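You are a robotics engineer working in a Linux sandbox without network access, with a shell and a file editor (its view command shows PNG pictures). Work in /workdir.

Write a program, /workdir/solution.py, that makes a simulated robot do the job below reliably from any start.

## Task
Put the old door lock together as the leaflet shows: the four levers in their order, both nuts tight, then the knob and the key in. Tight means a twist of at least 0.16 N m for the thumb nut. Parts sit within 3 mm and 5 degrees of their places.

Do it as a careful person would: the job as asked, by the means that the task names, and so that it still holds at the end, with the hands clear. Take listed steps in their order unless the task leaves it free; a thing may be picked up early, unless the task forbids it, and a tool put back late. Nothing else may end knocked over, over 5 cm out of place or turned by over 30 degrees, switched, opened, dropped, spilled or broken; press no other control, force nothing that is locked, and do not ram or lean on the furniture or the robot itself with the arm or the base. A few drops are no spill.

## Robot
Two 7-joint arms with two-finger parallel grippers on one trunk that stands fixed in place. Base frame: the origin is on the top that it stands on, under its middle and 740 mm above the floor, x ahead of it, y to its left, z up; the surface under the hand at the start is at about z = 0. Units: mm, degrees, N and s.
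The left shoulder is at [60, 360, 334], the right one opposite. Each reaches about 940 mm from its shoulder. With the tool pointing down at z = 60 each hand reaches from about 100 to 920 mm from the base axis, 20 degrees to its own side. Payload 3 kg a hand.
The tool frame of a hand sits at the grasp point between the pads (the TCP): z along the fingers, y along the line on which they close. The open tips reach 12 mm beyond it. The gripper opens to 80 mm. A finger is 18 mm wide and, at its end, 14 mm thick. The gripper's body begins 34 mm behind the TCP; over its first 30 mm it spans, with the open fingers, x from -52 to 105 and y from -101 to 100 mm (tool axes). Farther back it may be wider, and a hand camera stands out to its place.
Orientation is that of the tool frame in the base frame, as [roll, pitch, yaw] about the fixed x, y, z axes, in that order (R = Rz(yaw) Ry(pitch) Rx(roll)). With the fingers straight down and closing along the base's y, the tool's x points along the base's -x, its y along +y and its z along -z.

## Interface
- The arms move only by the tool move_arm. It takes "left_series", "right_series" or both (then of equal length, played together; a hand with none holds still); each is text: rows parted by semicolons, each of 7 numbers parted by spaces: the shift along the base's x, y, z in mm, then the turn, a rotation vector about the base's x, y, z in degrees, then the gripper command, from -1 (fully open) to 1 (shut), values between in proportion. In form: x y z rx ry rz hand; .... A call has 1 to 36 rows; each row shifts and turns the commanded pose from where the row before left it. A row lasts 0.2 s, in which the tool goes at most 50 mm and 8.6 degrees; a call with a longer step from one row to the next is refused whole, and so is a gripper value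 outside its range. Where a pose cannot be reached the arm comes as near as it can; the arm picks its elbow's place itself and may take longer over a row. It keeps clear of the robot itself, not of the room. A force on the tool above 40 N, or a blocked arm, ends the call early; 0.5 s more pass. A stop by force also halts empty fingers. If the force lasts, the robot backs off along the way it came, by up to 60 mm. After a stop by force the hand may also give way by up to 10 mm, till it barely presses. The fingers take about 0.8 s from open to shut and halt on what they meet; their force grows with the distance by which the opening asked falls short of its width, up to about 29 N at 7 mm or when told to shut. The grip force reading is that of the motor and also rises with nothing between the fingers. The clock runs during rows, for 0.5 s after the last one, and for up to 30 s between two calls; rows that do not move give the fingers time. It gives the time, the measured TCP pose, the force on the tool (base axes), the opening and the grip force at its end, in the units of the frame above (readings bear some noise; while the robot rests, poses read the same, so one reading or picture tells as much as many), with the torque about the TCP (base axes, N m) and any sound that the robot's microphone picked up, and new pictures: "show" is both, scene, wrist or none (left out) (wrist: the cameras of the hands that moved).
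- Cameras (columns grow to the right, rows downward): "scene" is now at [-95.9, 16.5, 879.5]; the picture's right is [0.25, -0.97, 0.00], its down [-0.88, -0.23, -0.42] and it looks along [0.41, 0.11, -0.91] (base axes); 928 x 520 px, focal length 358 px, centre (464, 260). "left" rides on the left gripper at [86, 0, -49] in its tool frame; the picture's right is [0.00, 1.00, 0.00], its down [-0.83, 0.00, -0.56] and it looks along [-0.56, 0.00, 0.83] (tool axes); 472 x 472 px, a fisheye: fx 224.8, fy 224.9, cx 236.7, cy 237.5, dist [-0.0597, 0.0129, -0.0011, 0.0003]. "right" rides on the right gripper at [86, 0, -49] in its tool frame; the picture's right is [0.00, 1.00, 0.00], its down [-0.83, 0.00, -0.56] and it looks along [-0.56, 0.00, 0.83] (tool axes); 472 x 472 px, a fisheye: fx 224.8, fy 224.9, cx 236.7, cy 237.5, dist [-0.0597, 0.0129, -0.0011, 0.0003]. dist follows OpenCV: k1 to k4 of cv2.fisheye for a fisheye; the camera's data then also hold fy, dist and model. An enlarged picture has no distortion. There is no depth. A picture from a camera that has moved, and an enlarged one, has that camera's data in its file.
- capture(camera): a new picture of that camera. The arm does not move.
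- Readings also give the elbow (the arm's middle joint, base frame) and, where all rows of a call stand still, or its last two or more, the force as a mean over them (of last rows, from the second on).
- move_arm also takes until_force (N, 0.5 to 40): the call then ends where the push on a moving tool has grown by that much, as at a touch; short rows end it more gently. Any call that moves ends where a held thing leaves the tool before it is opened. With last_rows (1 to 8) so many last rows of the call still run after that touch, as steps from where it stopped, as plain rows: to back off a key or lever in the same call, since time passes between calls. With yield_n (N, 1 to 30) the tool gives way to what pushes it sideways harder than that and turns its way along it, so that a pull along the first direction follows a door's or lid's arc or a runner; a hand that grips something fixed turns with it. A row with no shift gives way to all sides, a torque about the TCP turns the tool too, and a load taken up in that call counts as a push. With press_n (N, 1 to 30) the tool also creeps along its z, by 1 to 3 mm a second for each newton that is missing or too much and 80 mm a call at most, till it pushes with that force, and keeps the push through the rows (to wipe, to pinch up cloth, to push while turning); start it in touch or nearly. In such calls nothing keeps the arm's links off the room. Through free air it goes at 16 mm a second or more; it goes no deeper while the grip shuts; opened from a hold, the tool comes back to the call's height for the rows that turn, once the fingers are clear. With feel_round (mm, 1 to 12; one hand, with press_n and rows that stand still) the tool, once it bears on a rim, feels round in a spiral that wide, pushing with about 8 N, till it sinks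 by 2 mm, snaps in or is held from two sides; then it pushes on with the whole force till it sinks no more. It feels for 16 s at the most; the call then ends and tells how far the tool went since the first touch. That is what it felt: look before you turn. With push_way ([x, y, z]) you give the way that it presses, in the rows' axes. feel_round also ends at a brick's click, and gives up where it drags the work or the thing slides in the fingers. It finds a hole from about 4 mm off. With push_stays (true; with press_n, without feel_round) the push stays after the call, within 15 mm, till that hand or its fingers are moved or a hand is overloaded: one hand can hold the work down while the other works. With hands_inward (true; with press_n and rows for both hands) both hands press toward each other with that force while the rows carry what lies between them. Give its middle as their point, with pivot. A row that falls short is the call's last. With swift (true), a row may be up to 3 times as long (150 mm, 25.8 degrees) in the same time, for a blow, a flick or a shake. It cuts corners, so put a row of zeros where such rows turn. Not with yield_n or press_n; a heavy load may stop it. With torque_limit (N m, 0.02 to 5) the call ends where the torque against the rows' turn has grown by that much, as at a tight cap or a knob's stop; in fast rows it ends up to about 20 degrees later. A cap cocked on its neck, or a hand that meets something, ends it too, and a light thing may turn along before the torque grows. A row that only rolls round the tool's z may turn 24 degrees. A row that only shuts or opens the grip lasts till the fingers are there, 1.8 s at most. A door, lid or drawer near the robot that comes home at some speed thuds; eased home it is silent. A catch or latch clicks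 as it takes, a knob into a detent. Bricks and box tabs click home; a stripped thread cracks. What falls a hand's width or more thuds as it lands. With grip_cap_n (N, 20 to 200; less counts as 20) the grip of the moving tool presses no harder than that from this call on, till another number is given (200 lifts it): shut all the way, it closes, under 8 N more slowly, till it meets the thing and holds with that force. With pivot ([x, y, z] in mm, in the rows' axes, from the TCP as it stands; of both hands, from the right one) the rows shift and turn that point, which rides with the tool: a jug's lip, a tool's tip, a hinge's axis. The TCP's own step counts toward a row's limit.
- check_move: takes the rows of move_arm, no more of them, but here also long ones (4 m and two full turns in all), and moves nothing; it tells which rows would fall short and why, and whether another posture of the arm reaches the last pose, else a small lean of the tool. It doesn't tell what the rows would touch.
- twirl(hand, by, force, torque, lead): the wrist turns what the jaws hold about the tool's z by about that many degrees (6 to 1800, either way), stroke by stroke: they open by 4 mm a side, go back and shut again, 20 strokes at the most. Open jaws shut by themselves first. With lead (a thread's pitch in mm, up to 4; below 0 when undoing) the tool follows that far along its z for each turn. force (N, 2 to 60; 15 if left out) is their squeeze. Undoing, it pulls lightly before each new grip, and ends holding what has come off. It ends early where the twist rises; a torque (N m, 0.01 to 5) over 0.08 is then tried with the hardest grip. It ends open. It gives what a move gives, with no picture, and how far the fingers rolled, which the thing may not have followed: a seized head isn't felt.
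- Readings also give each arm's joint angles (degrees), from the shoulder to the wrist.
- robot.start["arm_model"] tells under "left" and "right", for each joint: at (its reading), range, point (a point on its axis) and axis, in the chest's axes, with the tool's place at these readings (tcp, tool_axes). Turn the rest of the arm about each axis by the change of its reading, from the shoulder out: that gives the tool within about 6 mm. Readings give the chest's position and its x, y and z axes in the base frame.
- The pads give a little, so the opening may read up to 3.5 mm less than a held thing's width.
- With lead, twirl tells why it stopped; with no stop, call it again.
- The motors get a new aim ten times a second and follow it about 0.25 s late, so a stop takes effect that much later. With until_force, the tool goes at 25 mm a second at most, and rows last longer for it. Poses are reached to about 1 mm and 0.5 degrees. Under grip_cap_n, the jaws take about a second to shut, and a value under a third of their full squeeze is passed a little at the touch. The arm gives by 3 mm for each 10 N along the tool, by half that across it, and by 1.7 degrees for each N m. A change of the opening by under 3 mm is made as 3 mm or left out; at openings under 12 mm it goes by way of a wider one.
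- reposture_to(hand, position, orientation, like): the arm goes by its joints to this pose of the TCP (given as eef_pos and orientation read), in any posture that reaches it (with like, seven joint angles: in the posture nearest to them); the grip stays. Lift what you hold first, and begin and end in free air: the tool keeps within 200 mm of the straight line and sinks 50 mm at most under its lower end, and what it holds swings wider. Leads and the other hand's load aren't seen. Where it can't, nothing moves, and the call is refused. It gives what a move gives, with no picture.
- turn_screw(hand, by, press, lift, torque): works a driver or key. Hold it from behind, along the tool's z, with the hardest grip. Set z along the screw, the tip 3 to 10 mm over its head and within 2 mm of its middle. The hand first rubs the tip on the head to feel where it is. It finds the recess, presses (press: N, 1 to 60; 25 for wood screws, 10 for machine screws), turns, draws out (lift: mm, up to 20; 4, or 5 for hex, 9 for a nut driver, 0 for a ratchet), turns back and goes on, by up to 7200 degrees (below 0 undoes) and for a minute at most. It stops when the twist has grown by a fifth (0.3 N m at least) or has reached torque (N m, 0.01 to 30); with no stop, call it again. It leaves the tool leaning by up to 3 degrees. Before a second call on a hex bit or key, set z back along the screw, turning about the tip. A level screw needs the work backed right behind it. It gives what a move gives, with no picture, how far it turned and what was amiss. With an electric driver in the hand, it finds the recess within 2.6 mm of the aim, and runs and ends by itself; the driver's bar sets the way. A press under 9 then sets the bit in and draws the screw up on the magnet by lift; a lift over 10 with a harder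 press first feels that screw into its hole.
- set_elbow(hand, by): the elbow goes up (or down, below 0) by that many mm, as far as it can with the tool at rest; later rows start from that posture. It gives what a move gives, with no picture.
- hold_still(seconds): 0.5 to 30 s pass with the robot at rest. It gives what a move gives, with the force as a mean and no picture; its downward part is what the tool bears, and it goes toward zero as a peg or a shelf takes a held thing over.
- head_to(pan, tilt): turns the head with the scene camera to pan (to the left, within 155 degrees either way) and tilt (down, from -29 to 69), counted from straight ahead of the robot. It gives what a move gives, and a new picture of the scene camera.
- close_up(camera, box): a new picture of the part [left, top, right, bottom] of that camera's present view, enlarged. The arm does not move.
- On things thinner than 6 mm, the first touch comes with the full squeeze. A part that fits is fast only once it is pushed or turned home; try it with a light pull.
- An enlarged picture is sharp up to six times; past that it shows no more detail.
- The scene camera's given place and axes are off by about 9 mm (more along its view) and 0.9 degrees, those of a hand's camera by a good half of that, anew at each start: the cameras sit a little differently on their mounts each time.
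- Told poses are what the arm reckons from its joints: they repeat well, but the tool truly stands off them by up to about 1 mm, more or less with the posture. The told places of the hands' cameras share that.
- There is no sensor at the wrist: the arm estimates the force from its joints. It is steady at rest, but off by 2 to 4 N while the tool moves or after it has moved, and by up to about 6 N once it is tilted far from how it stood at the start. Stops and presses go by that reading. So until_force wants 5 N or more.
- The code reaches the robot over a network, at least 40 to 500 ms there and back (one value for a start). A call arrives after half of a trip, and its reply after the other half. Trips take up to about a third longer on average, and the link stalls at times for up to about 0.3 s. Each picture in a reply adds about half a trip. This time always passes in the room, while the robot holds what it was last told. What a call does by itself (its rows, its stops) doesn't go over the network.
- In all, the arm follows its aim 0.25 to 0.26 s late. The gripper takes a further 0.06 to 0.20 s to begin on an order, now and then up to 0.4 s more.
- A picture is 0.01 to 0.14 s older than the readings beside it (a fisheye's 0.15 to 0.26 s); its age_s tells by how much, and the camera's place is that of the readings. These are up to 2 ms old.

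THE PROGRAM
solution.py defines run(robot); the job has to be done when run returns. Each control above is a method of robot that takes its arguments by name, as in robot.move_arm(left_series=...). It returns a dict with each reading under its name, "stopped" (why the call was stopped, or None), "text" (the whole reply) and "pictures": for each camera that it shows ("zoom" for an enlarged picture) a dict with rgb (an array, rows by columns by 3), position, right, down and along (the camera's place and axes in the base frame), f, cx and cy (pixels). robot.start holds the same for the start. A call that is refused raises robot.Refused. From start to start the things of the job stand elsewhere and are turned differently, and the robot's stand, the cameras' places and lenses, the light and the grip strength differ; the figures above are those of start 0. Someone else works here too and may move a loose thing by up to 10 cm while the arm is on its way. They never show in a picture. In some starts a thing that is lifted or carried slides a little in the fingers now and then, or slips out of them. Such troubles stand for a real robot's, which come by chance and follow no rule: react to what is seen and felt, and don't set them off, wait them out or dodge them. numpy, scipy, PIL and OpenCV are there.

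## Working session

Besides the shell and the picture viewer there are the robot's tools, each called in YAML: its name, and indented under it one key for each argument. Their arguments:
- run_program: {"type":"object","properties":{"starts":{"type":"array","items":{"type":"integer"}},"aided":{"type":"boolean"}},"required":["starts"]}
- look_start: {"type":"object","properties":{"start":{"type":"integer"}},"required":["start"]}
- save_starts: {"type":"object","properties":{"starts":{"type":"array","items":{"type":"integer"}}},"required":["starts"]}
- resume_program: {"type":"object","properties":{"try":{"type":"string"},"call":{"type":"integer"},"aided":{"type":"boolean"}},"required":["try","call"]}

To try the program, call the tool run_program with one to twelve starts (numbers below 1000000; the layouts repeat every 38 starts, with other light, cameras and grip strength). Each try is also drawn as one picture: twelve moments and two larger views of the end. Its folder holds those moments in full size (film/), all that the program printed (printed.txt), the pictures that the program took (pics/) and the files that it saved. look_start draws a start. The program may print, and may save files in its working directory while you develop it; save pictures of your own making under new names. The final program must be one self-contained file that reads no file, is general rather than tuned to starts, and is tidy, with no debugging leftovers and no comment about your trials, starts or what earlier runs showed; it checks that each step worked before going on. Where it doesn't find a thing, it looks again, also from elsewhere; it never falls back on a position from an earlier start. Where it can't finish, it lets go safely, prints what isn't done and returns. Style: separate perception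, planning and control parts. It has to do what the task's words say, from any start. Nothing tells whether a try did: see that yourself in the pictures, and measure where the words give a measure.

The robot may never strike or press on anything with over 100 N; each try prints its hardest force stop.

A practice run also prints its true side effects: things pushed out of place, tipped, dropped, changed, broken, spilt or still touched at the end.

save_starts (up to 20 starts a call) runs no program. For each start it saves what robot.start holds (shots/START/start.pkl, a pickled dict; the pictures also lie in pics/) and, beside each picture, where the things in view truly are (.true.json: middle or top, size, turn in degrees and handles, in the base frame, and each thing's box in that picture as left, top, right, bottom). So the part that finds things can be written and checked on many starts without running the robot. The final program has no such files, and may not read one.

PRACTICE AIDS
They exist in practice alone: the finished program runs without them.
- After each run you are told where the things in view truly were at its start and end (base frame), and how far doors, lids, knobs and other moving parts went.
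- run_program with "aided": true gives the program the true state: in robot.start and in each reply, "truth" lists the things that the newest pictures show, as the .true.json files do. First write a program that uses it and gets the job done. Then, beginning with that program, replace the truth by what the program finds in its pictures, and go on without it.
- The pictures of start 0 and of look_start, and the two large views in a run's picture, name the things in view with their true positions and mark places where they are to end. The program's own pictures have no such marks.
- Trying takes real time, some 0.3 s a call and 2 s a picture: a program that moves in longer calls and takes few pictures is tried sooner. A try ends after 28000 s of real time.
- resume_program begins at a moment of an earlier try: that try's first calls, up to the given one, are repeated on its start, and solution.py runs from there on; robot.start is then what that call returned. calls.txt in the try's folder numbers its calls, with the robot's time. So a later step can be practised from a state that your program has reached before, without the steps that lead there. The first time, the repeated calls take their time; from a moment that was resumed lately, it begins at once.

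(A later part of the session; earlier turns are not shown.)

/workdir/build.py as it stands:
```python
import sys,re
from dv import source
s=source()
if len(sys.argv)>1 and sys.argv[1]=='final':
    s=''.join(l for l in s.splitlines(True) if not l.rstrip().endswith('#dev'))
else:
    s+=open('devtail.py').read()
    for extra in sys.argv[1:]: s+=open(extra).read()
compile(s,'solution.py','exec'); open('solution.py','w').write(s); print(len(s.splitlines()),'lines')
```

```bash
cd /workdir; cat src/e_plan.py
```

```text
# ---------------------------------------------------------------------------------------------
# Planning
# ---------------------------------------------------------------------------------------------

class Arm:
    """An arm's joints: where they bring the tool, and which angles bring it to a pose."""
    BALL_RADII = np.array([85, 75, 75, 75, 72, 72, 60, 62, 80, 58])
    LEEWAY = np.array([12, 12, 12, 6, 12, 12, 15])

    def __init__(self, model, chest):
        self.zero = np.array(model['at'], float)
        self.low, self.high = (np.array(model['range'], float) + [3, -3]).T
        self.points = carry(chest, np.array(model['point'], float))
        self.axes = unit(np.array(model['axis'], float)) @ chest[:3, :3].T
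        self.tool = shift(*model['tcp'])
        self.tool[:3, :3] = Rotation.from_matrix(np.transpose(model['tool_axes'])).as_matrix()
        self.tool = chest @ self.tool
        self.shoulder = self.points[1]

    def chain(self, postures):
        """For each posture: the tool's pose, a point on each joint's axis, and the axes."""
        angles = np.radians(np.atleast_2d(postures) - self.zero)[..., None, None]
        turn, offset = np.eye(3), np.zeros((len(angles), 3))
        points, axes = [], []
        for joint, (point, axis) in enumerate(zip(self.points, self.axes)):
            points.append(turn @ point + offset)
            axes.append(turn @ axis + 0 * offset)
            cross = np.cross(np.eye(3), axis)
            turn = turn @ (np.eye(3) + np.sin(angles[:, joint]) * cross
                           + (1 - np.cos(angles[:, joint])) * (cross @ cross))
            offset = points[-1] - turn @ point
        moved = np.tile(np.eye(4), (len(angles), 1, 1))
        moved[:, :3, :3], moved[:, :3, 3] = turn, offset
        return moved @ self.tool, np.stack(points, 1), np.stack(axes, 1)

    def balls(self, postures):
        """The middles of balls that cover the arm from the elbow to the gripper."""
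        tools, points, axes = self.chain(postures)
        elbow, wrist = points[:, 3], points[:, 4]
        forearm = [elbow + share * (wrist - elbow) for share in (0, 0.25, 0.5, 0.75)]
        sides = [wrist + 45 * axes[:, 5], wrist - 45 * axes[:, 5]]
        return np.stack(forearm + sides + [carry(tools, -back * Z) for back in (255, 207, 150, 105)], 1)

    def solve(self, goals, postures, rounds=30):
        """Postures near the given ones that reach the goals, and which of them do."""
        postures = np.clip(np.broadcast_to(postures, (len(goals), 7)), self.low, self.high)
        misses, active = np.full(len(goals), np.inf), np.arange(len(goals))
        for _ in range(rounds):
            if not len(active):
                break
            tools, points, axes = self.chain(postures[active])
            turns = Rotation.from_matrix(goals[active, :3, :3] @ tools[:, :3, :3].transpose(0, 2, 1)).as_rotvec()
            errors = np.hstack([(goals[active, :3, 3] - tools[:, :3, 3]) / 300, turns])
            misses[active] = 300 * norm(errors)
            rates = np.concatenate([np.cross(axes, tools[:, None, :3, 3] - points) / 300, axes], 2)
            wanted = (rates @ errors[..., None])[..., 0]
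            free = np.where(wanted > 0, postures[active] < self.high, postures[active] > self.low)
            rates *= np.where(free, 1, 0.1)[..., None]
            weights = np.linalg.solve(rates.transpose(0, 2, 1) @ rates + 1e-3 * np.eye(6), errors[..., None])
            steps = np.degrees(rates @ weights)[..., 0]
            steps *= 25 / np.maximum(np.abs(steps).max(1, keepdims=True), 25)
            postures[active] = np.clip(postures[active] + steps, self.low, self.high)
            active = active[misses[active] > 0.1]
        return postures, misses < 0.5

    def first_guess(self, goals, swivel):
        """Rough elbow-up postures for the goals, with the elbow swung aside by an angle."""
        wrists = carry(goals, -207 * Z) - self.shoulder
        far = np.clip((norm(wrists[:, :2]) - 300) / 450, 0, 1)[:, None]
        postures = (1 - far) * [0, -12, 0, 160, 0, 25, 0] + far * [0, 55, 0, 70, 0, 55, 0]
        postures[:, 0] = np.sign(self.axes[0, 2]) * np.degrees(np.arctan2(wrists[:, 1], wrists[:, 0])) - swivel
        postures[:, 2] = swivel
        tools, _, axes = self.chain(postures)
        relative = inverse(tools) @ goals
        twist = np.degrees(np.arctan2(relative[:, 1, 0] - relative[:, 0, 1], relative[:, 0, 0] + relative[:, 1, 1]))
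        middle = (self.low[6] + self.high[6]) / 2
        postures[:, 6] = (twist * np.sign(np.sum(axes[:, 6] * tools[:, :3, 2], 1)) - middle + 180) % 360 - 180 + middle
        return postures

    def strain(self, postures):
        """How awkward postures are: near the joints' ends, twisted, or with the wrist straight."""
        leeway = np.minimum(postures - self.low, self.high - postures)
        return (soft_step(leeway, self.LEEWAY, 0).sum(1) * 1.5 + soft_step(postures[:, 5], 16, 4) * 1.5
                + soft_step(postures[:, 3], 55, 20) * 2 + (np.abs(postures[:, 2]) + np.abs(postures[:, 4])) / 100)


class Room:
    """What one arm has to keep clear of: the table, some things and the other arm."""

    def __init__(self, things, other_arm):
        self.points = np.concatenate([carry(thing.pose, thing.shape.cloud) for thing in things])
        self.tree = cKDTree(self.points)
        self.other_arm = other_arm

    def margin(self, points, radii=0.0):
        """How far points, or balls, stay off everything; the least along the last axis."""
        middles, sizes = self.other_arm
        free = np.minimum(self.tree.query(points, distance_upper_bound=np.max(radii) + 40)[0], points[..., 2])
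        for middle, size in zip(middles, sizes):
            free = np.minimum(free, norm(points - middle) - size)
        return (free - radii).min(-1)

    def gripper_margin(self, tools, openings, stroke):
        margins = np.zeros(len(tools))
        for some in np.array_split(np.arange(len(tools)), len(tools) // 24 + 1) if len(tools) else ():
            middle = tools[some, :3, 3].mean(0)
            distances = norm(self.points - middle) - norm(tools[some, :3, 3] - middle).max()
            lowest = carry(tools[some], lattice((-52, 107), (-101, 101), (-34,)))[..., 2].min()
            near = (distances < 55 + openings[some].max() / 2) | ((distances < 190) & (self.points[:, 2] > lowest - 10))
            margins[some] = gripper_clearance(tools[some], openings[some], self.points[near], stroke)
        return margins


# A hand holding a thing: the tool's pose in the thing's frame, the thing's pose, and the hold before.
Hold = namedtuple('Hold', 'hand grip width cost pose posture before', defaults=(None, None, None))
# Where a held thing goes next: to its 'seat', to the 'table' or into the other 'hand' (which takes it by `then`).
Plan = namedtuple('Plan', 'where hold then', defaults=(None,))

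STANDOFF, OVERHANG = 65.0, 5.0
TABLE_SPARE, SEAT_SPARE = 4.0, 1.8
# The robot keeps the body of a gripper this far from the axes of its arms' feet.
FOOT_KEEP_OUT = 111.0
GRIPPER_OUTLINE = np.concatenate([raised(np.array([(0, 101), (0, -101), (-52, 0), (105, 0), *rectangle(-22, 22, -90, 90)]), z)
                                  for z in (-36, -64, -95)])


def other_hand(hand):
    return HANDS[1 - HANDS.index(hand)]


def is_shallow(thing, hold):
    """Whether only the very tips of the fingers would hold the thing."""
    points = carry(inverse(hold.grip), thing.shape.cloud)
    return gripper_height(thing.pose @ hold.grip, hold.width) > carry(thing.pose @ hold.grip, points[
        np.abs(points[:, 0]) < 9])[:, 2].max() - 2.6


def cheapest(holds, count):
    return sorted(holds, key=lambda hold: hold.cost)[:count]


class Planner:
    def __init__(self, body, scene):
        self.body, self.scene, self.arms = body, scene, body.arms
        self.parks = {hand: self.station(hand, 300, 560, 570) for hand in HANDS}
        self.failures = {hand: [] for hand in HANDS}

    @contextlib.contextmanager
    def attempt(self, hand, tool):
        """Makes a tool pose, and those like it, less welcome if something goes wrong there."""
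        try:
            yield
        except Trouble:
            self.failures[hand].append(tool)
            raise

    def station(self, hand, x, aside, z):
        """A tool pose and posture high over the table, from which the camera looks down at it."""
        arm, side = self.arms[hand], np.sign(self.arms[hand].shoulder[1])
        tool = yaw(np.clip(side * (aside - 360) / 12, -15, 15)) @ pitch(198)
        tool[:3, 3] = [x, side * aside, z] - tool[:3, :3] @ self.body.cameras[hand].mount[:3, 3]
        return tool, arm.solve(tool[None], arm.first_guess(tool[None], 0))[0][0]

    def room(self, hand, without=None, as_it_stands=False):
        """The room of one arm. The other one counts as parked, unless it holds something."""
        other = other_hand(hand)
        posture = self.body.posture(other) if as_it_stands or other in self.body.loads else self.parks[other][1]
        gripper = carry(self.arms[other].chain(posture)[0][0], [(0, -60, -70), (0, 60, -70), (70, 0, -65), (0, 0, -15)])
        balls = (np.concatenate([self.arms[other].balls(posture)[0], gripper]), [*Arm.BALL_RADII, 50, 50, 42, 30])
        return Room(self.scene.others(without), balls)

    def stances(self, hand, tools, room, shifts=()):
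        """For each tool pose a posture that is clear of the room and can shift the tool so; and its cost."""
        arm = self.arms[hand]
        postures, costs = np.zeros((len(tools), 7)), np.full(len(tools), np.inf)
        within = norm(carry(tools, -207 * Z) - arm.shoulder) < 810
        for swivel in (0, 40, -40, 80, -80):
            open_ = np.flatnonzero(within & (costs > 2.5))
            if not len(open_):
                break
            found, reached = arm.solve(tools[open_], arm.first_guess(tools[open_], swivel))
            open_, found = open_[reached], found[reached]
            cost = self._stance_costs(arm, found, room)
            for by in shifts:
                goals = tools[open_]
                goals[:, :3, 3] += np.broadcast_to(by, (len(tools), 3))[open_]
                shifted, reached = arm.solve(goals, found)
                reached &= np.abs(shifted - found).max(1, initial=0) < 35
                cost = np.where(reached, np.maximum(cost, self._stance_costs(arm, shifted, room)), np.inf)
            better = cost < costs[open_]
            postures[open_[better]], costs[open_[better]] = found[better], cost[better]
        for tool in self.failures[hand]:
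            costs += 6 * ((norm(tools[:, :3, 3] - tool[:3, 3]) < 90) & (turn_between(tools, tool) < 25))
        return postures, costs + 5 * soft_step(tools[:, 1, 3] * np.sign(arm.shoulder[1]), -120, -400)

    def _stance_costs(self, arm, postures, room):
        if not len(postures):
            return np.zeros(0)
        margins = room.margin(arm.balls(postures), Arm.BALL_RADII)
        outline = carry(arm.chain(postures)[0], GRIPPER_OUTLINE)
        for other in self.arms.values():
            off_foot = norm((outline - other.shoulder)[..., :2]) - FOOT_KEEP_OUT
            margins = np.minimum(margins, np.where(outline[..., 2] < other.shoulder[2], off_foot, np.inf).min(1))
        return np.where(margins > 0, arm.strain(postures) + 2 * soft_step(margins, 30, 0), np.inf)

    def holds(self, thing, poses, offers, spare, keep=400, least=0.4, slant=62):
        """For each pose of a thing, the offered holds that are possible there, the cheapest first."""
        results = [[] for _ in poses]
        for hand in HANDS:
            mine = [offer for offer in offers if offer.hand == hand]
            if not mine or not len(poses):
                continue
            room = self.room(hand, thing)
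            tools = poses[:, None] @ np.array([offer.grip for offer in mine])
            openings = np.array([offer.width + 2 * spare for offer in mine])
            slants = 180 - lean(tools)
            costs = np.array([offer.cost for offer in mine]) + slants / 15
            costs[(slants > slant) | (gripper_height(tools, openings) < least - 0.1)] = np.inf
            costs[np.argsort(np.argsort(costs, 1), 1) >= keep] = np.inf
            where, which = np.nonzero(np.isfinite(costs))
            margins = room.gripper_margin(tools[where, which], openings[which], spare + 1.5)
            where, which, margins = where[margins > least], which[margins > least], margins[margins > least]
            tools = tools[where, which]
            postures, strains = self.stances(hand, tools, room, (STANDOFF * Z, -STANDOFF * tools[:, :3, 2]))
            costs = costs[where, which] + strains + soft_step(margins, 4, 0) + self._blindness(hand, tools, room)
            for k in np.flatnonzero(np.isfinite(costs)):
                offer = mine[which[k]]
                results[where[k]].append(Hold(hand, offer.grip, offer.width, costs[k], poses[where[k]],
                                              postures[k], offer))
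        return [cheapest(holds, keep) for holds in results]

    def _blindness(self, hand, tools, room):
        """A cost for tool poses from which something blocks the camera's sight of what is below the fingers."""
        eye = self.body.cameras[hand].mount[:3, 3]
        sight = carry(tools, eye + np.linspace(0.2, 0.7, 10)[:, None] * (45 * Z - eye))
        return 2.0 * ((room.tree.query(sight, distance_upper_bound=6)[0] < 6) & (sight[..., 2] > 52)).any(-1)

    @staticmethod
    def offers(thing):
        return [Hold(hand, *grip) for hand in HANDS for grip in thing.kind.grips]

    def takes(self, thing):
        """The holds by which a lying thing can be taken, and the room that they leave beside it."""
        for spare in (TABLE_SPARE, SEAT_SPARE):
            holds = self.holds(thing, thing.pose[None], self.offers(thing), spare)[0]
            if holds:
                return holds, spare
        return [], 0

    def table_poses(self, thing, rests, count=5):
        """Poses on a few free places of the table."""
        taken = np.concatenate([carry(other.pose, other.shape.cloud) for other in self.scene.others(thing)]
                               + [self.scene.cluttered])
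        places = lattice(np.arange(150, 600, 20), np.arange(-560, 561, 20))
        low, high = np.reshape(self.scene.table, (2, 2)).T
        places = places[np.minimum(places - low, high - places).min(1) > thing.shape.radius + 70]
        free = cKDTree(taken[taken[:, 2] < 150, :2]).query(places)[0] - thing.shape.radius
        costs = norm((places - [400, 0]) * [1, 0.7]) / 100 + 4 * soft_step(free, 70, 10) + np.where(free < 10, np.inf, 0)
        poses = []
        for _ in range(count):
            best = costs.argmin()
            if np.isfinite(costs[best]):
                poses += [shift(*places[best]) @ yaw(angle) @ shift(*-carry(rest, thing.shape.middle)[:2]) @ rest
                          for rest in rests for angle in range(0, 360, 30)]
            costs[norm(places - places[best]) < 110] = np.inf
        return np.array(poses)

    def plan(self, thing, takes, seats=None, slant=50, least=0.4):
        """Where to bring a thing that is taken by one of the holds: to one of its seats if that can be
        done at once, otherwise to where it can be gripped anew. With no seats it is only laid aside."""
        kind, fitting = thing.kind, []
        if seats is not None:
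            direct = sum(self.holds(thing, seats, takes, SEAT_SPARE, 60, least, slant), [])
            if direct:
                return Plan('seat', cheapest(direct, 1)[0])
            fitting = sum(self.holds(thing, seats, self.offers(thing), SEAT_SPARE, 60, slant=slant), [])
        upright = self.table_poses(thing, kind.rests[:1])
        downs = self.holds(thing, shift(z=OVERHANG) @ upright, takes, TABLE_SPARE, 5, least)
        ups = self.holds(thing, upright, fitting, TABLE_SPARE, 5) if fitting else downs
        both = [(down[0].cost + up[0].cost, down[0]) for down, up in zip(downs, ups) if down and up]
        if both:
            return Plan('table', min(both, key=lambda pair: pair[0])[1])
        if fitting:
            onward = [hold._replace(cost=hold.cost + 4) for holds in self.holds(
                thing, upright[::2], self.offers(thing), TABLE_SPARE, 6) for hold in holds]
            plan = self.handover(thing, takes, fitting + onward)
            if plan:
                return plan
        lying = shift(z=OVERHANG) @ self.table_poses(thing, kind.rests, 3)
        anyhow = sum(self.holds(thing, lying, takes, TABLE_SPARE, 3, least), [])
        if not anyhow:
            raise Trouble(f'there is no way to bring the {thing.name} anywhere')
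        return Plan('table', cheapest(anyhow, 1)[0])

    def handover(self, thing, takes, wanted):
        """A pose in the air at which the other hand can take the thing over by a wanted hold."""
        wanted = {(hold.hand, hold.grip.tobytes()): hold for hold in cheapest(wanted, len(wanted))[::-1]}.values()
        pairs = sorted(((give, take) for give in cheapest(takes, 60) for take in wanted if give.hand != take.hand),
                       key=lambda pair: pair[0].cost + pair[1].cost)
        apart = (pair for pair in pairs if self._grippers_apart(*pair))
        turns = Rotation.random(150, random_state=0).as_matrix()
        poses = np.tile(shift(340, 0, 300), (len(turns), 1, 1))
        poses[:, :3, :3] = turns
        poses = poses @ shift(*-thing.shape.middle)
        for give, take in itertools.islice(apart, 8):
            giving, costs = self.stances(give.hand, poses @ give.grip, self.room(give.hand, thing),
                                         [-STANDOFF * (poses @ give.grip)[:, :3, 2]])
            taking, more = self.stances(take.hand, poses @ take.grip, self.room(take.hand, thing),
                                        [-STANDOFF * (poses @ take.grip)[:, :3, 2]])
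            for k in np.argsort(costs + more)[:10]:
                balls = self.arms[give.hand].balls(giving[k])[0], self.arms[take.hand].balls(taking[k])[0]
                gaps = norm(balls[0][:, None] - balls[1]) - Arm.BALL_RADII[:, None] - Arm.BALL_RADII
                if np.isfinite(costs[k] + more[k]) and gaps.min() > 15:
                    return Plan('hand', Hold(give.hand, give.grip, give.width, costs[k], poses[k], giving[k], give),
                                take._replace(pose=poses[k], posture=taking[k]))
        return None

    @staticmethod
    def _grippers_apart(first, second):
        for one, two in ((first, second), (second, first)):
            points = np.concatenate([gripper_shape(round(two.width + 4 * TABLE_SPARE)).points, CAMERA_HOUSING.points])
            if gripper_clearance(one.grip, one.width + 4 * TABLE_SPARE, carry(two.grip, points)) < 12:
                return False
        return True

    def viewpoint(self, target, distance, earlier, slant, hands=HANDS, turned=False):
        """A hand, tool pose and posture whose camera sees a point from another side than the earlier views."""
        best = None
        for hand in hands:
            mount, room = self.body.cameras[hand].mount, self.room(hand)
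            tools = np.array([yaw(turn) @ pitch(180 + tilt) for turn in range(0, 360, 30)
                              for tilt in (34, 17, 0, -15) for _ in range(3)])
            aims = np.array([roll(up)[:3, 2] for up in (0, 17, 34)] * (len(tools) // 3))
            sights = np.einsum('nij,nj->ni', (tools @ mount)[:, :3, :3], aims)
            tools[:, :3, 3] = target - distance * sights - tools[:, :3, :3] @ mount[:3, 3]
            rays = target - np.linspace(70, distance - 20, 14)[:, None] * sights[:, None]
            swept = carry(tools, self._hand_points(FULL_OPENING))
            usable = (room.margin(rays) > 12) & (room.margin(swept) > 25) & (swept[..., 2].min(1) > self.scene.ceiling)
            tools, sights, aims = tools[usable], sights[usable], aims[usable]
            postures, costs = self.stances(hand, tools, room)
            costs += np.abs(np.degrees(np.arccos(np.clip(-sights[:, 2], -1, 1))) - slant) / 15 + 3 * (1 - aims[:, 2])
            costs += norm((postures - self.body.posture(hand)) * [1, 1, 1, 1, 1, 1, 0.5]) / 80
            for view in earlier:
                costs += 6 * soft_step(norm(sights - unit(target - view.eye)), 0.6, 0)
                if turned and view.camera.hand == hand:
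                    costs += 8 * soft_step(turn_between(tools, view.tool), 90, 0)
            if len(costs) and np.isfinite(costs.min()) and (best is None or costs.min() < best[0]):
                best = costs.min(), hand, tools[costs.argmin()], postures[costs.argmin()]
        if best is None:
            raise NoWay('no camera can be brought to look there')
        return best[1:]

    @staticmethod
    def _hand_points(opening):
        return np.concatenate([thinned(gripper_shape(round(opening)).points, 130), thinned(CAMERA_HOUSING.points, 24)])

    def _leeway(self, hand):
        """A function of postures: how far the hand with its load and the arm stay off everything, and how high."""
        held, grip = self.body.loads.get(hand, (None, None))
        arm, room = self.arms[hand], self.room(hand, held, as_it_stands=True)
        points = self._hand_points(self.body.opening(hand))
        if held:
            points = np.concatenate([points, carry(inverse(grip), thinned(held.shape.points, 80))])

        def leeway(postures):
            swept = carry(arm.chain(postures)[0], points)
            return np.column_stack([room.margin(swept), room.margin(arm.balls(postures), Arm.BALL_RADII),
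                                    swept[..., 2].min(1)])
        return leeway

    def lookouts_past(self, hold):
        """Tool poses from which the camera sees past a wide thing in the hand to the place that it is brought to."""
        tool = hold.pose @ hold.grip
        ahead = unit(tool[:3, 0] * [1, 1, 0])
        edge = carry(inverse(hold.grip), self.body.loads[hold.hand][0].shape.corners)[:, 0].max()
        tools = np.array([shift(*(up * Z - (edge + more) * ahead)) @ tool for more, up in ((5, 100), (-10, 140), (-40, 170))])
        postures, reached = self.arms[hold.hand].solve(tools, hold.posture)
        return tools[reached & np.all(self._leeway(hold.hand)(postures)[:, :2] > [12, 2], 1)]

    def route(self, hand, goal):
        """Postures that lead an arm, and what it holds, clear of everything to the goal posture."""
        arm, leeway, start = self.arms[hand], self._leeway(hand), self.body.posture(hand)

        def between(first, second, stride):
            return np.linspace(first, second, int(np.abs(second - first).max() / stride) + 2)[1:]

        needed = np.minimum([25, 15, self.scene.ceiling], leeway([start, goal]).min(0) - [2, 2, 6])
        stops = [start, goal, *self._stops(arm, start, goal)]
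        queue, done = [(0.0, [0])], set()
        while queue:
            length, path = heapq.heappop(queue)
            if path[-1] in done or (len(path) > 1 and np.any(
                    leeway(between(stops[path[-2]], stops[path[-1]], 2)) < needed)):
                continue
            if path[-1] == 1:
                return [posture for a, b in zip(path, path[1:]) for posture in self._swings(arm, stops[a], stops[b])]
            done.add(path[-1])
            for k in set(range(len(stops))) - done:
                heapq.heappush(queue, (length + 30 + norm(stops[k] - stops[path[-1]]), path + [k]))
        raise NoWay(f'the {hand} arm has no clear way')

    def _swings(self, arm, start, end):
        """Parts a move of the joints into swings in which the tool keeps near a straight line."""
        way = arm.chain(np.linspace(start, end, 9))[0][:, :3, 3]
        if (np.abs(end - start).max() < 120 and norm(way - np.linspace(way[0], way[-1], 9)).max() < 120
                and way[:, 2].min() > way[[0, -1], 2].min() - 30):
            return [end]
        return self._swings(arm, start, (start + end) / 2) + self._swings(arm, (start + end) / 2, end)

    @staticmethod
    def _stops(arm, start, goal):
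        """Postures for a detour: above both ends, and drawn in and up at several bearings."""
        stops = []
        for end in (start, goal):
            tool = arm.chain(end)[0][0]
            raised_, reached = arm.solve(np.array([shift(x, 0, z) @ tool for x, z in (
                (0, 50), (0, 120), (0, 220), (-90, 60), (90, 90))]), end)
            stops += list(raised_[reached])
        for share, wrist in itertools.product((0, 0.5, 1), (start[6], goal[6])):
            bearing = (1 - share) * (start[0] + start[2]) + share * (goal[0] + goal[2])
            stops += [np.array([bearing, lean_, 0, bend, 0, 180 + lean_ - bend, wrist])
                      for lean_, bend in ((-15, 130), (-8, 150))]
        return stops
```

```bash
cd /workdir; cat src/g_job.py; cat devtail.py; cat resume.py; cat off.py
```

```text
class Lookout:
    """Brings the hands and their cameras about and keeps the scene up to date."""
    STATIONS = ((300, 570, 450), (320, 170, 450)), ((480, 650, 430), (470, 370, 480), (180, 90, 420))

    def __init__(self, body, scene, planner):
        self.body, self.scene, self.planner = body, scene, planner

    def travel(self, hand, tool, posture):
        """Brings a hand to a pose in free air, in about that posture."""
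        if other_hand(hand) not in self.body.loads:
            self.park(other_hand(hand))
        with self.planner.attempt(hand, tool):
            self._follow_route(hand, tool, self.body.arms[hand].solve(tool[None], posture)[0][0])

    def park(self, hand):
        tool, posture = self.planner.parks[hand]
        if norm(self.body.tool(hand)[:3, 3] - tool[:3, 3]) > 10:
            self._follow_route(hand, tool, posture)

    def _follow_route(self, hand, tool, posture):
        for stop in self.planner.route(hand, posture)[:-1]:
            self.body.swing(hand, self.body.arms[hand].chain(stop)[0][0], stop)
        self.body.swing(hand, tool, posture)

    def survey(self, stations):
        """Views of the table from stations (x, how far aside, z), with each hand on its own side."""
        views = []
        for hand, station in itertools.product(HANDS, stations):
            self.travel(hand, *self.planner.station(hand, *station))
            x, y = station[0], self.body.tool(hand)[1, 3]
            views.append(self.body.look(hand, raised(rectangle(x - 380, x + 400, y - 500, y + 500), 0), 0))
            for x0, y0 in itertools.product((x - 350, x + 10), (y - 400, y - 20)):
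                views.append(self.body.look(hand, raised(rectangle(x0, x0 + 400, y0, y0 + 420), 0), 0))
        return views

    def views_of(self, point, reach, distance, slants, earlier=(), **options):
        """Views of all within reach of a point, each from another side."""
        views = []
        for slant in slants:
            for _ in range(4):
                with contextlib.suppress(NoWay):
                    hand, tool, posture = self.planner.viewpoint(point, distance, [*earlier, *views], slant, **options)
                    self.travel(hand, tool, posture)
                    views.append(self.body.look(hand, point, reach))
                    break
        return views

    def view_of_pads(self, hand):
        self.body.set_opening(hand, 0)
        view = self.body.look(hand, carry(self.body.tool(hand), SHUT_PADS.corners), 12)
        self.body.set_opening(hand, FULL_OPENING)
        return view

    def explore(self):
        """Finds the table, the leaflet and the case, corrects the cameras, and looks for all the rest."""
        scene, views = self.scene, []
        for hand in HANDS:
            self.body.rise(hand, max(420 - self.body.tool(hand)[2, 3], 0))
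        for stations in self.STATIONS:
            if scene['leaflet'].pose is None or scene['case'].pose is None:
                views += self.survey(stations)
                scene.table = table_extent(views, [scene['robot']])
                if self.discover(scene['leaflet'], views, scene.table):
                    self.discover(scene['case'], views, scene.table)
        if scene['case'].pose is None:
            raise Trouble('the leaflet or the lock case is not found')
        scene.calibrate([view for hand in HANDS for view in self.views_of(
            scene['case'].middle, 105, 250, (10, 35, 35, 35, 25), hands=[hand], turned=True)],
            [self.view_of_pads(hand) for hand in HANDS])
        mark('calibrated')  #dev
        for thing in [scene['leaflet']] + scene.missing():
            self.discover(thing, views, scene.table)
        mark('explored')  #dev

    def discover(self, thing, views, area):
        """Searches the views for a thing and looks closely at the likely places; tells whether it is found."""
        tried = []
        for found in self.scene.candidates(thing, views, area):
            for score, pose in sorted(found, key=lambda item: -item[0])[:3]:
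                middle = carry(pose, thing.shape.middle)
                log('candidate', thing.name, score, pose)  #dev
                if score > LIKELY and all(norm(middle - place) > 25 for place in tried):
                    tried.append(middle)
                    self.scene.put(thing, pose)
                    if not thing.kind.loose or self.inspect(thing):
                        return True
        thing.pose = None
        return False

    def inspect(self, thing):
        """Looks closely at a thing from two sides; tells whether it is there."""
        reach = thing.shape.radius + 18
        views = self.views_of(thing.middle, reach, max(220, 2 * reach), (20, 30))
        thing.inspected = bool(views) and self.scene.refine(thing, views) > SEEN
        return thing.inspected

    def locate(self, thing):
        """Makes sure where a thing is: near its last place, or anywhere; tells whether it is found."""
        if thing.pose is not None:
            if thing.inspected or (thing.corners[:, 2].min() < 45 and self.inspect(thing)):
                return True
            place, thing.pose = thing.middle * [1, 1, 0], None
            if self.discover(thing, self.views_of(place, 170, 330, (10, 25)), area_round(place, 190)):
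                return True
        return any(self.discover(thing, self.survey(stations), self.scene.table) for stations in self.STATIONS)

    def confirm(self, hand, thing):
        """Checks from where a hand is that a thing has not moved by much, and notes just where it is."""
        view = self.body.look(hand, thing.corners, 10)
        pose = self.scene.track(thing, [view], shift(*thing.middle), (3, 3, 1.2, 2, 2, 4), ((4, 4, 0, 0, 0, 5), 0.8))
        thing.inspected = pose is not None and np.max(norm(carry(pose, thing.shape.corners) - thing.corners)) < 6
        if thing.inspected:
            thing.pose = thing.kind.rested(pose)
        return thing.inspected

    def regard(self, hand, views=None):
        """Measures how a held thing sits in the fingers."""
        thing = self.body.loads[hand][0]
        views = views or [self.body.look(hand, thing.corners, 8)]
        pose = self.scene.track(thing, views, self.body.tool(hand), (2, 0.5, 2, 1, 6, 2), ((2, 0, 2, 0, 5, 3), 0.6),
                                ((8, 0, 8, 0, 20, 10), 1.6), ((16, 0, 16, 0, 70, 0), 4.0))
        if pose is None:
            raise Trouble(f'the {thing.name} is not seen in the fingers')
        thing.pose = self.scene.right_way_round(thing, pose, views)
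        self.body.bear(hand, thing)

    def sight_lock(self, views):
        """Measures where the lock is as this hand sees it, in the posture that it has now."""
        part = self.scene['cover' if self.scene['cover'] in self.scene.lock else 'case']
        pose = self.scene.track(part, views, shift(*part.middle), (2, 2, 1.2, 0.3, 0.3, 0.6),
                                ((2, 2, 0, 0, 0, 0), 0.6), ((8, 8, 0, 0, 0, 3), 1.8))
        if pose is None:
            raise Trouble(f'the lock {part.name} is not seen where it should be')
        self.scene.put(part, pose)

    def sight_lock_past(self, hold):
        """The same from beside the lock, for a hand whose load would hide it from above."""
        for tool in self.planner.lookouts_past(hold):
            self.travel(hold.hand, tool, hold.posture)
            with contextlib.suppress(Trouble):
                return self.sight_lock([self.body.look(hold.hand, self.scene['case'].corners, 6)])

    def place_is_free(self, hand, thing, pose):
        """Whether bare wood shows where a held thing is to be laid."""
        spots = carry(pose, thinned(thing.shape.cloud, 60))[:, None] * [1, 1, 0] + lattice((-15, 15), (-15, 15), [0])
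        spots = spots.reshape(-1, 3)
        view = self.body.look(hand, spots, 10)
        spots = spots[view.shows(spots, [thing])]
        odd = spots[view.look_up(view.colours['wood'], view.project(spots)[0]) < 0.2]
        log('place', len(odd), len(spots))  #dev
        if len(odd) > 0.08 * len(spots):
            self.scene.cluttered = np.concatenate([self.scene.cluttered, odd])
        return len(odd) <= 0.08 * len(spots)


class Handler:
    """Takes things, hands them over, lays them down and lets go of them."""

    def __init__(self, lookout):
        self.lookout, self.body, self.scene, self.planner = lookout, lookout.body, lookout.scene, lookout.planner

    def take(self, thing, hold, spare):
        """Grips a thing by a hold, having looked at it twice on the way in."""
        hand, opening = hold.hand, np.clip(hold.width + 2 * spare, 12, FULL_OPENING)
        self.lookout.travel(hand, thing.pose @ hold.grip @ shift(z=-STANDOFF), hold.posture)
        self.body.set_opening(hand, opening)
        for gap in (22, 0):
            if not self.lookout.confirm(hand, thing):
                raise Trouble(f'the {thing.name} is no longer where it was')
            goal = thing.pose @ hold.grip @ shift(z=-gap)
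            if not gap:
                self.body.settle(hand, goal @ shift(z=-20), np.zeros(3), 0.5)
            touched = self.body.feel_to(hand, goal, 4.5 if gap else 2.5)
            log('approach', gap, touched, step_between(goal, self.body.tool(hand)))  #dev
            with self.planner.attempt(hand, goal):
                if norm(self.body.tool(hand)[:3, 3] - goal[:3, 3]) > 2.5:
                    raise Trouble(f'the fingers do not get to the {thing.name}')
        if not touched and is_shallow(thing, hold):
            self.body.feel_to(hand, shift(z=-2.5) @ goal, 0.8, 5)
            log('deeper', step_between(goal, self.body.tool(hand)))  #dev
        self.body.set_opening(hand, 0)
        thing.inspected = False
        log('gap', self.body.opening(hand), hold.width)  #dev
        with self.planner.attempt(hand, goal):
            if not max(hold.width - 4.5, 0.8) < self.body.opening(hand) < hold.width + 2:
                self.body.set_opening(hand, opening)
                raise Trouble(f'the fingers did not close on the {thing.name} as they should')
        for neighbour in self.scene.neighbours(thing, 4):
            neighbour.inspected = False
        thing.pose = self.body.tool(hand) @ inverse(hold.grip)
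        self.body.bear(hand, thing)

    def lift(self, hand):
        thing = self.body.loads[hand][0]
        self.body.rise(hand, np.clip(self.scene.ceiling - thing.corners[:, 2].min(), 30, STANDOFF))
        self.lookout.regard(hand)

    def hold(self, hand):
        """The hold that a hand has now."""
        return Hold(hand, self.body.loads[hand][1], self.body.opening(hand) + 1, 0.0)

    def release(self, hand, spare):
        thing = self.body.loads.pop(hand)[0]
        self.body.set_opening(hand, np.clip(self.body.opening(hand) + 1 + 2 * spare, 12, FULL_OPENING))
        return thing

    def hand_over(self, give, take):
        thing = self.body.loads[give.hand][0]
        self.lookout.travel(give.hand, give.pose @ give.grip, give.posture)
        self.lookout.regard(give.hand)
        self.take(thing, take, TABLE_SPARE)
        self.release(give.hand, 2 * TABLE_SPARE)
        self.body.glide(give.hand, self.body.tool(give.hand) @ shift(z=-STANDOFF), 15)
        self.lookout.park(give.hand)
        self.lookout.regard(take.hand)

    def lay_down(self, hold):
        """Lays a held thing on the table; tells whether it did, or found the place taken."""
        hand, thing = hold.hand, self.body.loads[hold.hand][0]
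        self.lookout.travel(hand, shift(z=STANDOFF) @ hold.pose @ hold.grip, hold.posture)
        if not self.lookout.place_is_free(hand, thing, hold.pose):
            return False
        with contextlib.suppress(Trouble):
            self.lookout.regard(hand)
        if hand in self.body.loads:
            self.body.feel_to(hand, shift(z=3) @ hold.pose @ self.body.loads[hand][1])
            self.set_down(hand, 11)
        return True

    def set_down(self, hand, depth):
        """Lowers a held thing till it touches something, lets go and draws back."""
        touched = self.body.feel_to(hand, shift(z=-depth) @ self.body.tool(hand), 1.5, 5)
        log('set down', touched, self.body.loads[hand][0].pose)  #dev
        self.release(hand, TABLE_SPARE).inspected = False
        self.body.rise(hand, STANDOFF)

    def recover(self):
        """Frees the hands after something went wrong: what they hold is laid down, and they draw back."""
        for hand in HANDS:
            with contextlib.suppress(Trouble):
                if hand not in self.body.loads and self.body.commands[hand] == 1:
                    self.body.set_opening(hand, max(self.body.gaps.get(hand, 0) + 4, 12))
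                if self.body.tool(hand)[2, 3] < 110:
                    self.body.rise(hand, min(120 - self.body.tool(hand)[2, 3], STANDOFF))
                elif len(self.body.loads) == 1 and hand not in self.body.loads:
                    self.body.glide(hand, self.body.tool(hand) @ shift(z=-30))
        for hand, (thing, _) in list(self.body.loads.items()):
            with contextlib.suppress(Trouble):
                for _ in range(3):
                    if self.lay_down(self.planner.plan(thing, [self.hold(hand)], least=-2).hold):
                        break
            while hand in self.body.loads:
                with contextlib.suppress(Slip):
                    if self.body.feel_to(hand, shift(z=-100) @ self.body.tool(hand)) or thing.corners[:, 2].min() < 5:
                        self.set_down(hand, 1)


# ---------------------------------------------------------------------------------------------
# The job
# ---------------------------------------------------------------------------------------------

# A step of the leaflet. seat: the part's pose on its base; entry: how high over the seat it first meets the lock;
# drop: how high over the seat it is let go; focus: its points that have to meet the lock, the main one first.
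Step = namedtuple('Step', 'name base seat entry drop focus')

STEPS = (
    Step('dead bolt', 'case', shift(-38, PIVOT[1], FLOOR), 18, 0, [(38, 0, 0), (-40, 0, 0)]),
    *(Step(f'{material} lever', 'case', shift(-19, PIVOT[1], FLOOR + BOLT_PLATE + k * LEVER_PLATE),
           14.4 - k * LEVER_PLATE, max(5.8 - k * LEVER_PLATE, 3), [(19, 0, 0), (-20, 0, 0)])
      for k, (material, _) in enumerate(LEVERS)),
    Step('follower', 'case', shift(*KNOB_WAY, FLOOR), 3.4, 0, [(0, 0, 0), (0, 15, 10), (0, -15, 10)]),
    Step('latch', 'case', shift(-16.5, LATCH_WAY, FLOOR), 18, 0, [(-20, 0, 0), (-60, 0, 0), (60, 0, 0)]),
    Step('cover', 'case', shift(z=RIM), STUD_TOP - RIM, 0, [(0, 0, 0), *raised(np.array(STUDS), 0)]),
    *(Step(f'{which} nut', 'case', shift(*stud, COVER_TOP), STUD_TOP - COVER_TOP, 4.3, [(0, 0, 0), (0, 0, 15)])
      for which, stud in zip(('first', 'second'), STUDS)),
    Step('knob', 'follower', shift(z=5.5), 14.8, 0, [(0, 0, 0), (0, 0, 20)]),
    Step('key', 'cover', shift(*KEY_WAY, FLOOR - RIM), 21, 0, [(0, 0, 0), (-12, 0, 19)]),
)

< truncated lines 280-307 >
...d not be gripped as needed'
        for _ in range(10):
            try:
                self.find(thing)
                seated = self.lies_within(step, 6, 8) and self.check(step)
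                if seated or ((hand := self.move(thing, step)) and self.check(step, hand)):
                    self.scene.lock.append(thing)
                    return
            except Lost:
                raise
            except Trouble as trouble:
                log('TROUBLE', trouble)  #dev
                reason, thing.inspected = trouble, False
                self.handler.recover()
        raise Trouble(f'the {thing.name} does not come to its place ({reason})')

    def find(self, thing):
        """Locates a thing; if it does not show, things that lie on others are laid aside first."""
        while not self.lookout.locate(thing):
            on_top = [other for other in self.scene.others(*self.scene.lock)
                      if other.name in ('dead bolt', 'latch', 'cover') and other.corners[:, 2].max() > 26]
            if not on_top:
                raise Lost(f'the {thing.name} is not found')
            self.find(on_top[0])
            self.move(on_top[0])

    def seats(self, step):
        """The poses in which a part counts as in its place."""
        return self.scene[step.base].pose @ step.seat @ self.scene[step.name].kind.twins

    def seat(self, step):
        """The one of these poses that is turned most nearly as the part is."""
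        seats = self.seats(step)
        return seats[turn_between(seats, self.scene[step.name].pose).argmin()]

    def lies_within(self, step, distance, angle):
        """Whether a part is thought to be that near to its seat."""
        thing, seat = self.scene[step.name], self.seat(step)
        miss = step_between(seat @ shift(*thing.shape.middle), thing.pose @ shift(*thing.shape.middle))
        log('sits?', step.name, miss)  #dev
        return norm(miss[:3]) < distance and norm(miss[3:5] if 'nut' in step.name else miss[3:]) < angle

    def move(self, thing, step=None):
        """Takes a thing and brings it to its seat, or else a step nearer to it; with no step it is laid aside.
        Gives the hand, if it let go of the thing at its seat."""
        seats = shift(z=step.drop) @ self.seats(step) if step else None
        slant = 4 if 'nut' in thing.name else 50
        takes, spare = self.planner.takes(thing)
        in_the_way = self.scene.burdens(thing) or ([] if takes else self.scene.neighbours(thing, 60))
        if in_the_way and (step or self.scene.burdens(thing)):
            log('in the way', in_the_way[0].name)  #dev
            self.find(in_the_way[0])
            self.move(in_the_way[0])
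            return None
        if not takes:
            raise Trouble(f'there is no way to grip the {thing.name}')
        plan = self.planner.plan(thing, takes, seats, slant)
        hold = plan.hold.before
        log('plan', thing.name, plan.where, hold.hand, hold.grip, hold.cost, plan.hold.cost, hold.posture, plan.hold.posture)  #dev
        self.handler.take(thing, hold, spare)
        self.handler.lift(hand := hold.hand)
        for _ in range(4):
            plan = self.planner.plan(thing, [self.handler.hold(hand)], seats, slant + 3, least=-1)
            log('then', plan.where, plan.hold.grip, plan.hold.pose)  #dev
            if plan.where == 'seat':
                self.insert(step, plan.hold)
                return hand
            if plan.where == 'hand':
                self.handler.hand_over(plan.hold, plan.then)
                hand = plan.then.hand
            elif self.handler.lay_down(plan.hold):
                return None
        raise Trouble(f'there is no place for the {thing.name}')

    def pictures(self, step, hand):
        """A view of a part and the whole lock, and a close one of where they meet."""
        thing, focus = self.scene[step.name], np.array(step.focus, float)
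        meeting = np.concatenate([carry(thing.pose, focus), carry(shift(z=step.entry) @ self.seat(step), focus[:1])])
        return [self.body.look(hand, np.concatenate([thing.corners, self.scene['case'].corners]), 4),
                self.body.look(hand, meeting, 16)]

    def aim(self, step, hand):
        """The tool pose that brings a held part to its seat, by what the hand's camera sees now."""
        views = self.pictures(step, hand)
        if step.name != 'cover':
            self.lookout.sight_lock(views)
        self.lookout.regard(hand, views)
        if step.base == 'follower':
            follower = self.scene['follower']
            follower.pose = fit(self.scene.socket, follower.pose, views[1:], [self.scene[step.name]],
                                (0.6, 0.6, 0.2, 0.1, 0.1, 3), 0.8)
        thing, grip = self.body.loads[hand]
        seat = self.seat(step)
        if 'nut' in step.name:
            seat = seat @ yaw(heading(inverse(seat) @ thing.pose))
        return seat @ grip

    def insert(self, step, hold):
        """Lowers a held part into its seat and lets go."""
        hand, thing, body = hold.hand, self.scene[step.name], self.body
        if step.name == 'cover':
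            self.lookout.sight_lock_past(hold)
        self.lookout.travel(hand, shift(z=STANDOFF) @ hold.pose @ hold.grip, hold.posture)
        body.feel_to(hand, shift(z=step.entry + 9) @ self.aim(step, hand))
        for _ in range(5):
            goal = self.aim(step, hand)
            point = carry(inverse(body.loads[hand][1]), np.array(step.focus[0], float))
            log('aim', step_between(body.tool(hand), goal), 'grip', body.loads[hand][1])  #dev
            body.settle(hand, shift(z=step.entry + 2.5) @ goal, point, 0.3)
            log('settled', step_between(body.tool(hand), goal))  #dev
            mark('hover ' + step.name)  #dev
            if self.press_home(step, hand, goal):
                break
            body.rise(hand, goal[2, 3] + step.entry + 9 - body.tool(hand)[2, 3])
        else:
            raise Trouble(f'the {thing.name} does not go in')
        if 'nut' in step.name:
            self.screw_down(hand)
        else:
            self.handler.release(hand, SEAT_SPARE)
        thing.pose = self.seat(step)
        body.rise(hand, 45)

    def press_home(self, step, hand, goal):
        """Feels the held part down to its seat; tells whether it got there."""
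        def is_home():
            return self.body.tool(hand)[2, 3] - goal[2, 3] < min(2 * step.drop, step.drop + 1.5) + 1.3

        self.body.feel_to(hand, shift(z=step.drop - 0.8) @ goal, 1.5)
        log('press', step_between(goal, self.body.tool(hand)), self.body.state[hand + '_contact_force'])  #dev
        if not is_home():
            self.body.feel_round(hand, 3, 8)
            log('felt', step_between(goal, self.body.tool(hand)), self.body.state[hand + '_contact_force'])  #dev
        return is_home()

    def screw_down(self, hand):
        """Turns a nut down its stud till it is tight; where the fingers slide on it, a lesser twist has to show."""
        for by, torque in ((1080, 0.25),) * 3 + ((90, 0.21), (90, 0.18)):
            if self.body.twirl(hand, by, torque, THREAD_PITCH):
                return
        raise Trouble('a nut does not get tight')

    def is_seated(self, step, hand):
        """Whether a hand's camera shows a part in its place."""
        thing, believed = self.scene[step.name], self.scene[step.name].pose
        views = self.pictures(step, hand)
        if thing is not self.scene['cover']:
            self.lookout.sight_lock(views)
        seat = thing.pose = self.seat(step)
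        pose = self.scene.track(thing, views, shift(*thing.middle), (1.5, 1.5, 1.5, 3, 3, 3), ((2, 2, 3, 0, 0, 3), 0.8))
        thing.pose = believed if pose is None else pose
        return pose is not None and self.lies_within(step, 2.4, 4)

    def check(self, step, hand=None):
        """Whether a part sits in its place, seen by the hand that brought it or else from other sides."""
        if hand and self.is_seated(step, hand):
            return True
        thing, views = self.scene[step.name], []
        for slant in (20, 30):
            views += self.lookout.views_of(thing.middle, 60, 230, [slant], views)
            if views and self.is_seated(step, views[-1].camera.hand):
                return True
        thing.inspected = False
        return False


def run(robot):
    Job(robot).run()


# ---- development only ----
import os as _os, pickle as _pickle, time as _time
np.set_printoptions(suppress=True, linewidth=220, precision=2)
_D = {'calls': 0, 'views': 0, 't0': _time.time()}
def _f(a):
    if isinstance(a, np.ndarray) and a.shape == (4, 4):
        e = Rotation.from_matrix(a[:3, :3]).as_euler('xyz', degrees=True)
        return '<%.1f %.1f %.1f | %.1f %.1f %.1f>' % (*a[:3, 3], *e)
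    if isinstance(a, (float, np.floating)): return '%.2f' % a
    return str(a)
def log(*a):
    with open('log.txt', 'a') as f: f.write('[%d v%d %ds] ' % (_D['calls'], _D['views'], _time.time() - _D['t0']) + ' '.join(map(_f, a)) + '\n')
def watch(job):
    body, scene = job.body, job.scene
    _D.update(body=body, scene=scene, job=job); _os.makedirs('v', exist_ok=True)
    _pickle.dump({k: v for k, v in body.robot.start.items() if k != 'truth'}, open('start.pkl', 'wb'))
def snapshot():
    b, s = _D['body'], _D['scene']
    return dict(poses={n: t.pose for n, t in s.things.items()}, corr={h: c.correction for h, c in b.cameras.items()}, lock=[t.name for t in s.lock],
                loads={h: (t.name, g) for h, (t, g) in b.loads.items()}, commands=dict(b.commands), calls=_D['calls'], gaps=dict(b.gaps),
                table=s.table, inspected={n: t.inspected for n, t in s.things.items()}, to_do=[t.name for t in _D['job'].to_do],
                state={k: v for k, v in b.state.items() if k not in ('pictures', 'truth', 'arm_model')})
def mark(name):
    _pickle.dump(snapshot(), open('state_%03d_%s.pkl' % (_D['calls'], name.replace(' ', '_')), 'wb')); log('=====', name)
_call = Body.call
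def _logged_call(self, control, **arguments):
    if control != 'close_up' and _D.get('pending'):
        for k in _D.pop('pending'): _pickle.dump(snapshot(), open('v/%03d.after' % k, 'wb'))
    _D['calls'] += 1
    try: reply = _call(self, control, **arguments)
    except Slip as e: log('SLIP', e, self.state['stopped']); raise
    except Trouble as e: log('REFUSED', e, str(arguments)[:400], self.state['left_joint angles'], self.state['right_joint angles']); _D['calls'] -= 1; raise
    if reply.get('stopped'): log('stopped', control, reply['stopped'])
    with open('replies.txt', 'a') as f: f.write('#%d %s %s\n%s\n' % (_D['calls'], control, str(arguments)[:300], reply['text'][:2500].split('truth')[0]))
    if control == 'close_up':
        p = dict(reply['pictures']['zoom']); cv2.imwrite('v/%03d.png' % _D['views'], np.asarray(p.pop('rgb'))[..., ::-1])
        h = arguments['camera']
        _pickle.dump(dict(pic=p, hand=h, tool=self.tool(h), opening=self.opening(h), before=snapshot(), truth=reply.get('truth')), open('v/%03d.pkl' % _D['views'], 'wb'))
        _D.setdefault('pending', []).append(_D['views']); _D['views'] += 1
    return reply
Body.call = _logged_call
_run = run
def _unplain(o):
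    if isinstance(o, dict): return np.array(o['__a']) if '__a' in o else {k: _unplain(v) for k, v in o.items()}
    return [_unplain(v) for v in o] if isinstance(o, list) else o
def _resumed(robot):
    import base64
    st, start = _unplain(_pickle.loads(base64.b64decode(_SAVED)))
    class R:
        def __getattr__(self, k): return start if k == 'start' else getattr(robot, k)
    job = Job(R()); b, s = job.body, job.scene
    b.state = {**b.state, **st['state'], **robot.start}
    for n, p in st['poses'].items(): s[n].pose = p; s[n].inspected = st['inspected'][n]
    for h, c in st['corr'].items(): b.cameras[h].correction = c
    s.lock = [s[n] for n in st['lock']]; s.table = st['table']
    b.loads = {h: (s[n], g) for h, (n, g) in st['loads'].items()}; b.commands = st['commands']; b.gaps = st['gaps']
    job.to_do = [t for t in STEPS if t.name in st['to_do']]; _D['calls'] = st['calls']
    job.lookout.explore = lambda: None
    return job
def run(robot):
    try:
        if '_SAVED' in globals(): globals().get('experiment', Job.run)(_resumed(robot))
        else: _run(robot)
    except Exception:
        import traceback; log(traceback.format_exc()); print(traceback.format_exc()[-700:])
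    mark('end')
# resume.py RUN CALL [extra.py]: builds a dev solution that goes on from the state saved at that call
import sys,glob,pickle,base64,os,subprocess
run=glob.glob('runs/'+sys.argv[1]+'*')[0]; f=sorted(glob.glob(run+'/state_%03d_*'%int(sys.argv[2])))[0]
st=pickle.load(open(f,'rb')); start=pickle.load(open(run+'/start.pkl','rb'))
for p in start['pictures'].values(): p.pop('rgb',None)
def plain(o):
    import numpy as np
    if isinstance(o,np.ndarray): return {'__a':o.tolist()}
    if isinstance(o,np.generic): return o.item()
    if isinstance(o,dict): return {k:plain(v) for k,v in o.items()}
    if isinstance(o,(list,tuple)): return [plain(v) for v in o]
    return o
open('/tmp/res_extra.py','w').write('\n_SAVED = %r\n'%base64.b64encode(pickle.dumps(plain((st,start)))).decode())
subprocess.run(['python3','build.py','/tmp/res_extra.py']+sys.argv[3:]); print(run,f)
# offline job from a saved state: from off import *; job=offline('016',119)
from dv import *
exec(compile(source(),'sol','exec'))
def _f(a):
    if isinstance(a, np.ndarray) and a.shape == (4, 4):
        e = Rotation.from_matrix(a[:3, :3]).as_euler('xyz', degrees=True)
        return '<%.1f %.1f %.1f | %.1f %.1f %.1f>' % (*a[:3, 3], *e)
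    if isinstance(a, (float, np.floating)): return '%.2f' % a
    return str(a)
def log(*a): print(*map(_f,a))
def mark(*a): pass
def watch(*a): pass
def rundir(run): return glob.glob('runs/'+run+'*')[0] if not run.startswith('runs') else run
def apply(job,st):
    b,s=job.body,job.scene
    b.state={**b.state,**st['state']}
    for n,p in st['poses'].items():
        if n in s.things: s[n].pose=p; s[n].inspected=st['inspected'][n]
    for h,c in st['corr'].items(): b.cameras[h].correction=c
    s.lock=[s[n] for n in st['lock']]; s.table=st['table']
    b.loads={h:(s[n],g) for h,(n,g) in st['loads'].items()}; b.commands=st['commands']; b.gaps=st['gaps']
    job.to_do=[t for t in STEPS if t.name in st['to_do']]
def offline(run,call=None,view=None):
    run=rundir(run)
    class R: start=pickle.load(open(run+'/start.pkl','rb'))
    job=Job(R); job.dir=run
    if call is not None: apply(job,pickle.load(open(sorted(glob.glob(run+'/state_%03d_*'%call))[0],'rb')))
    if view is not None: apply(job,pickle.load(open('%s/v/%03d.pkl'%(run,view),'rb'))['before'])
    return job
def view(job,k):
    d=pickle.load(open('%s/v/%03d.pkl'%(job.dir,k),'rb')); p=dict(d['pic']); p['rgb']=np.array(Image.open('%s/v/%03d.png'%(job.dir,k)).convert('RGB'))
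    v=View(p,job.body.cameras[d['hand']],d['tool'],d['opening']); v.name='v%d %s'%(k,d['hand'][0]); v.d=d; return v
```

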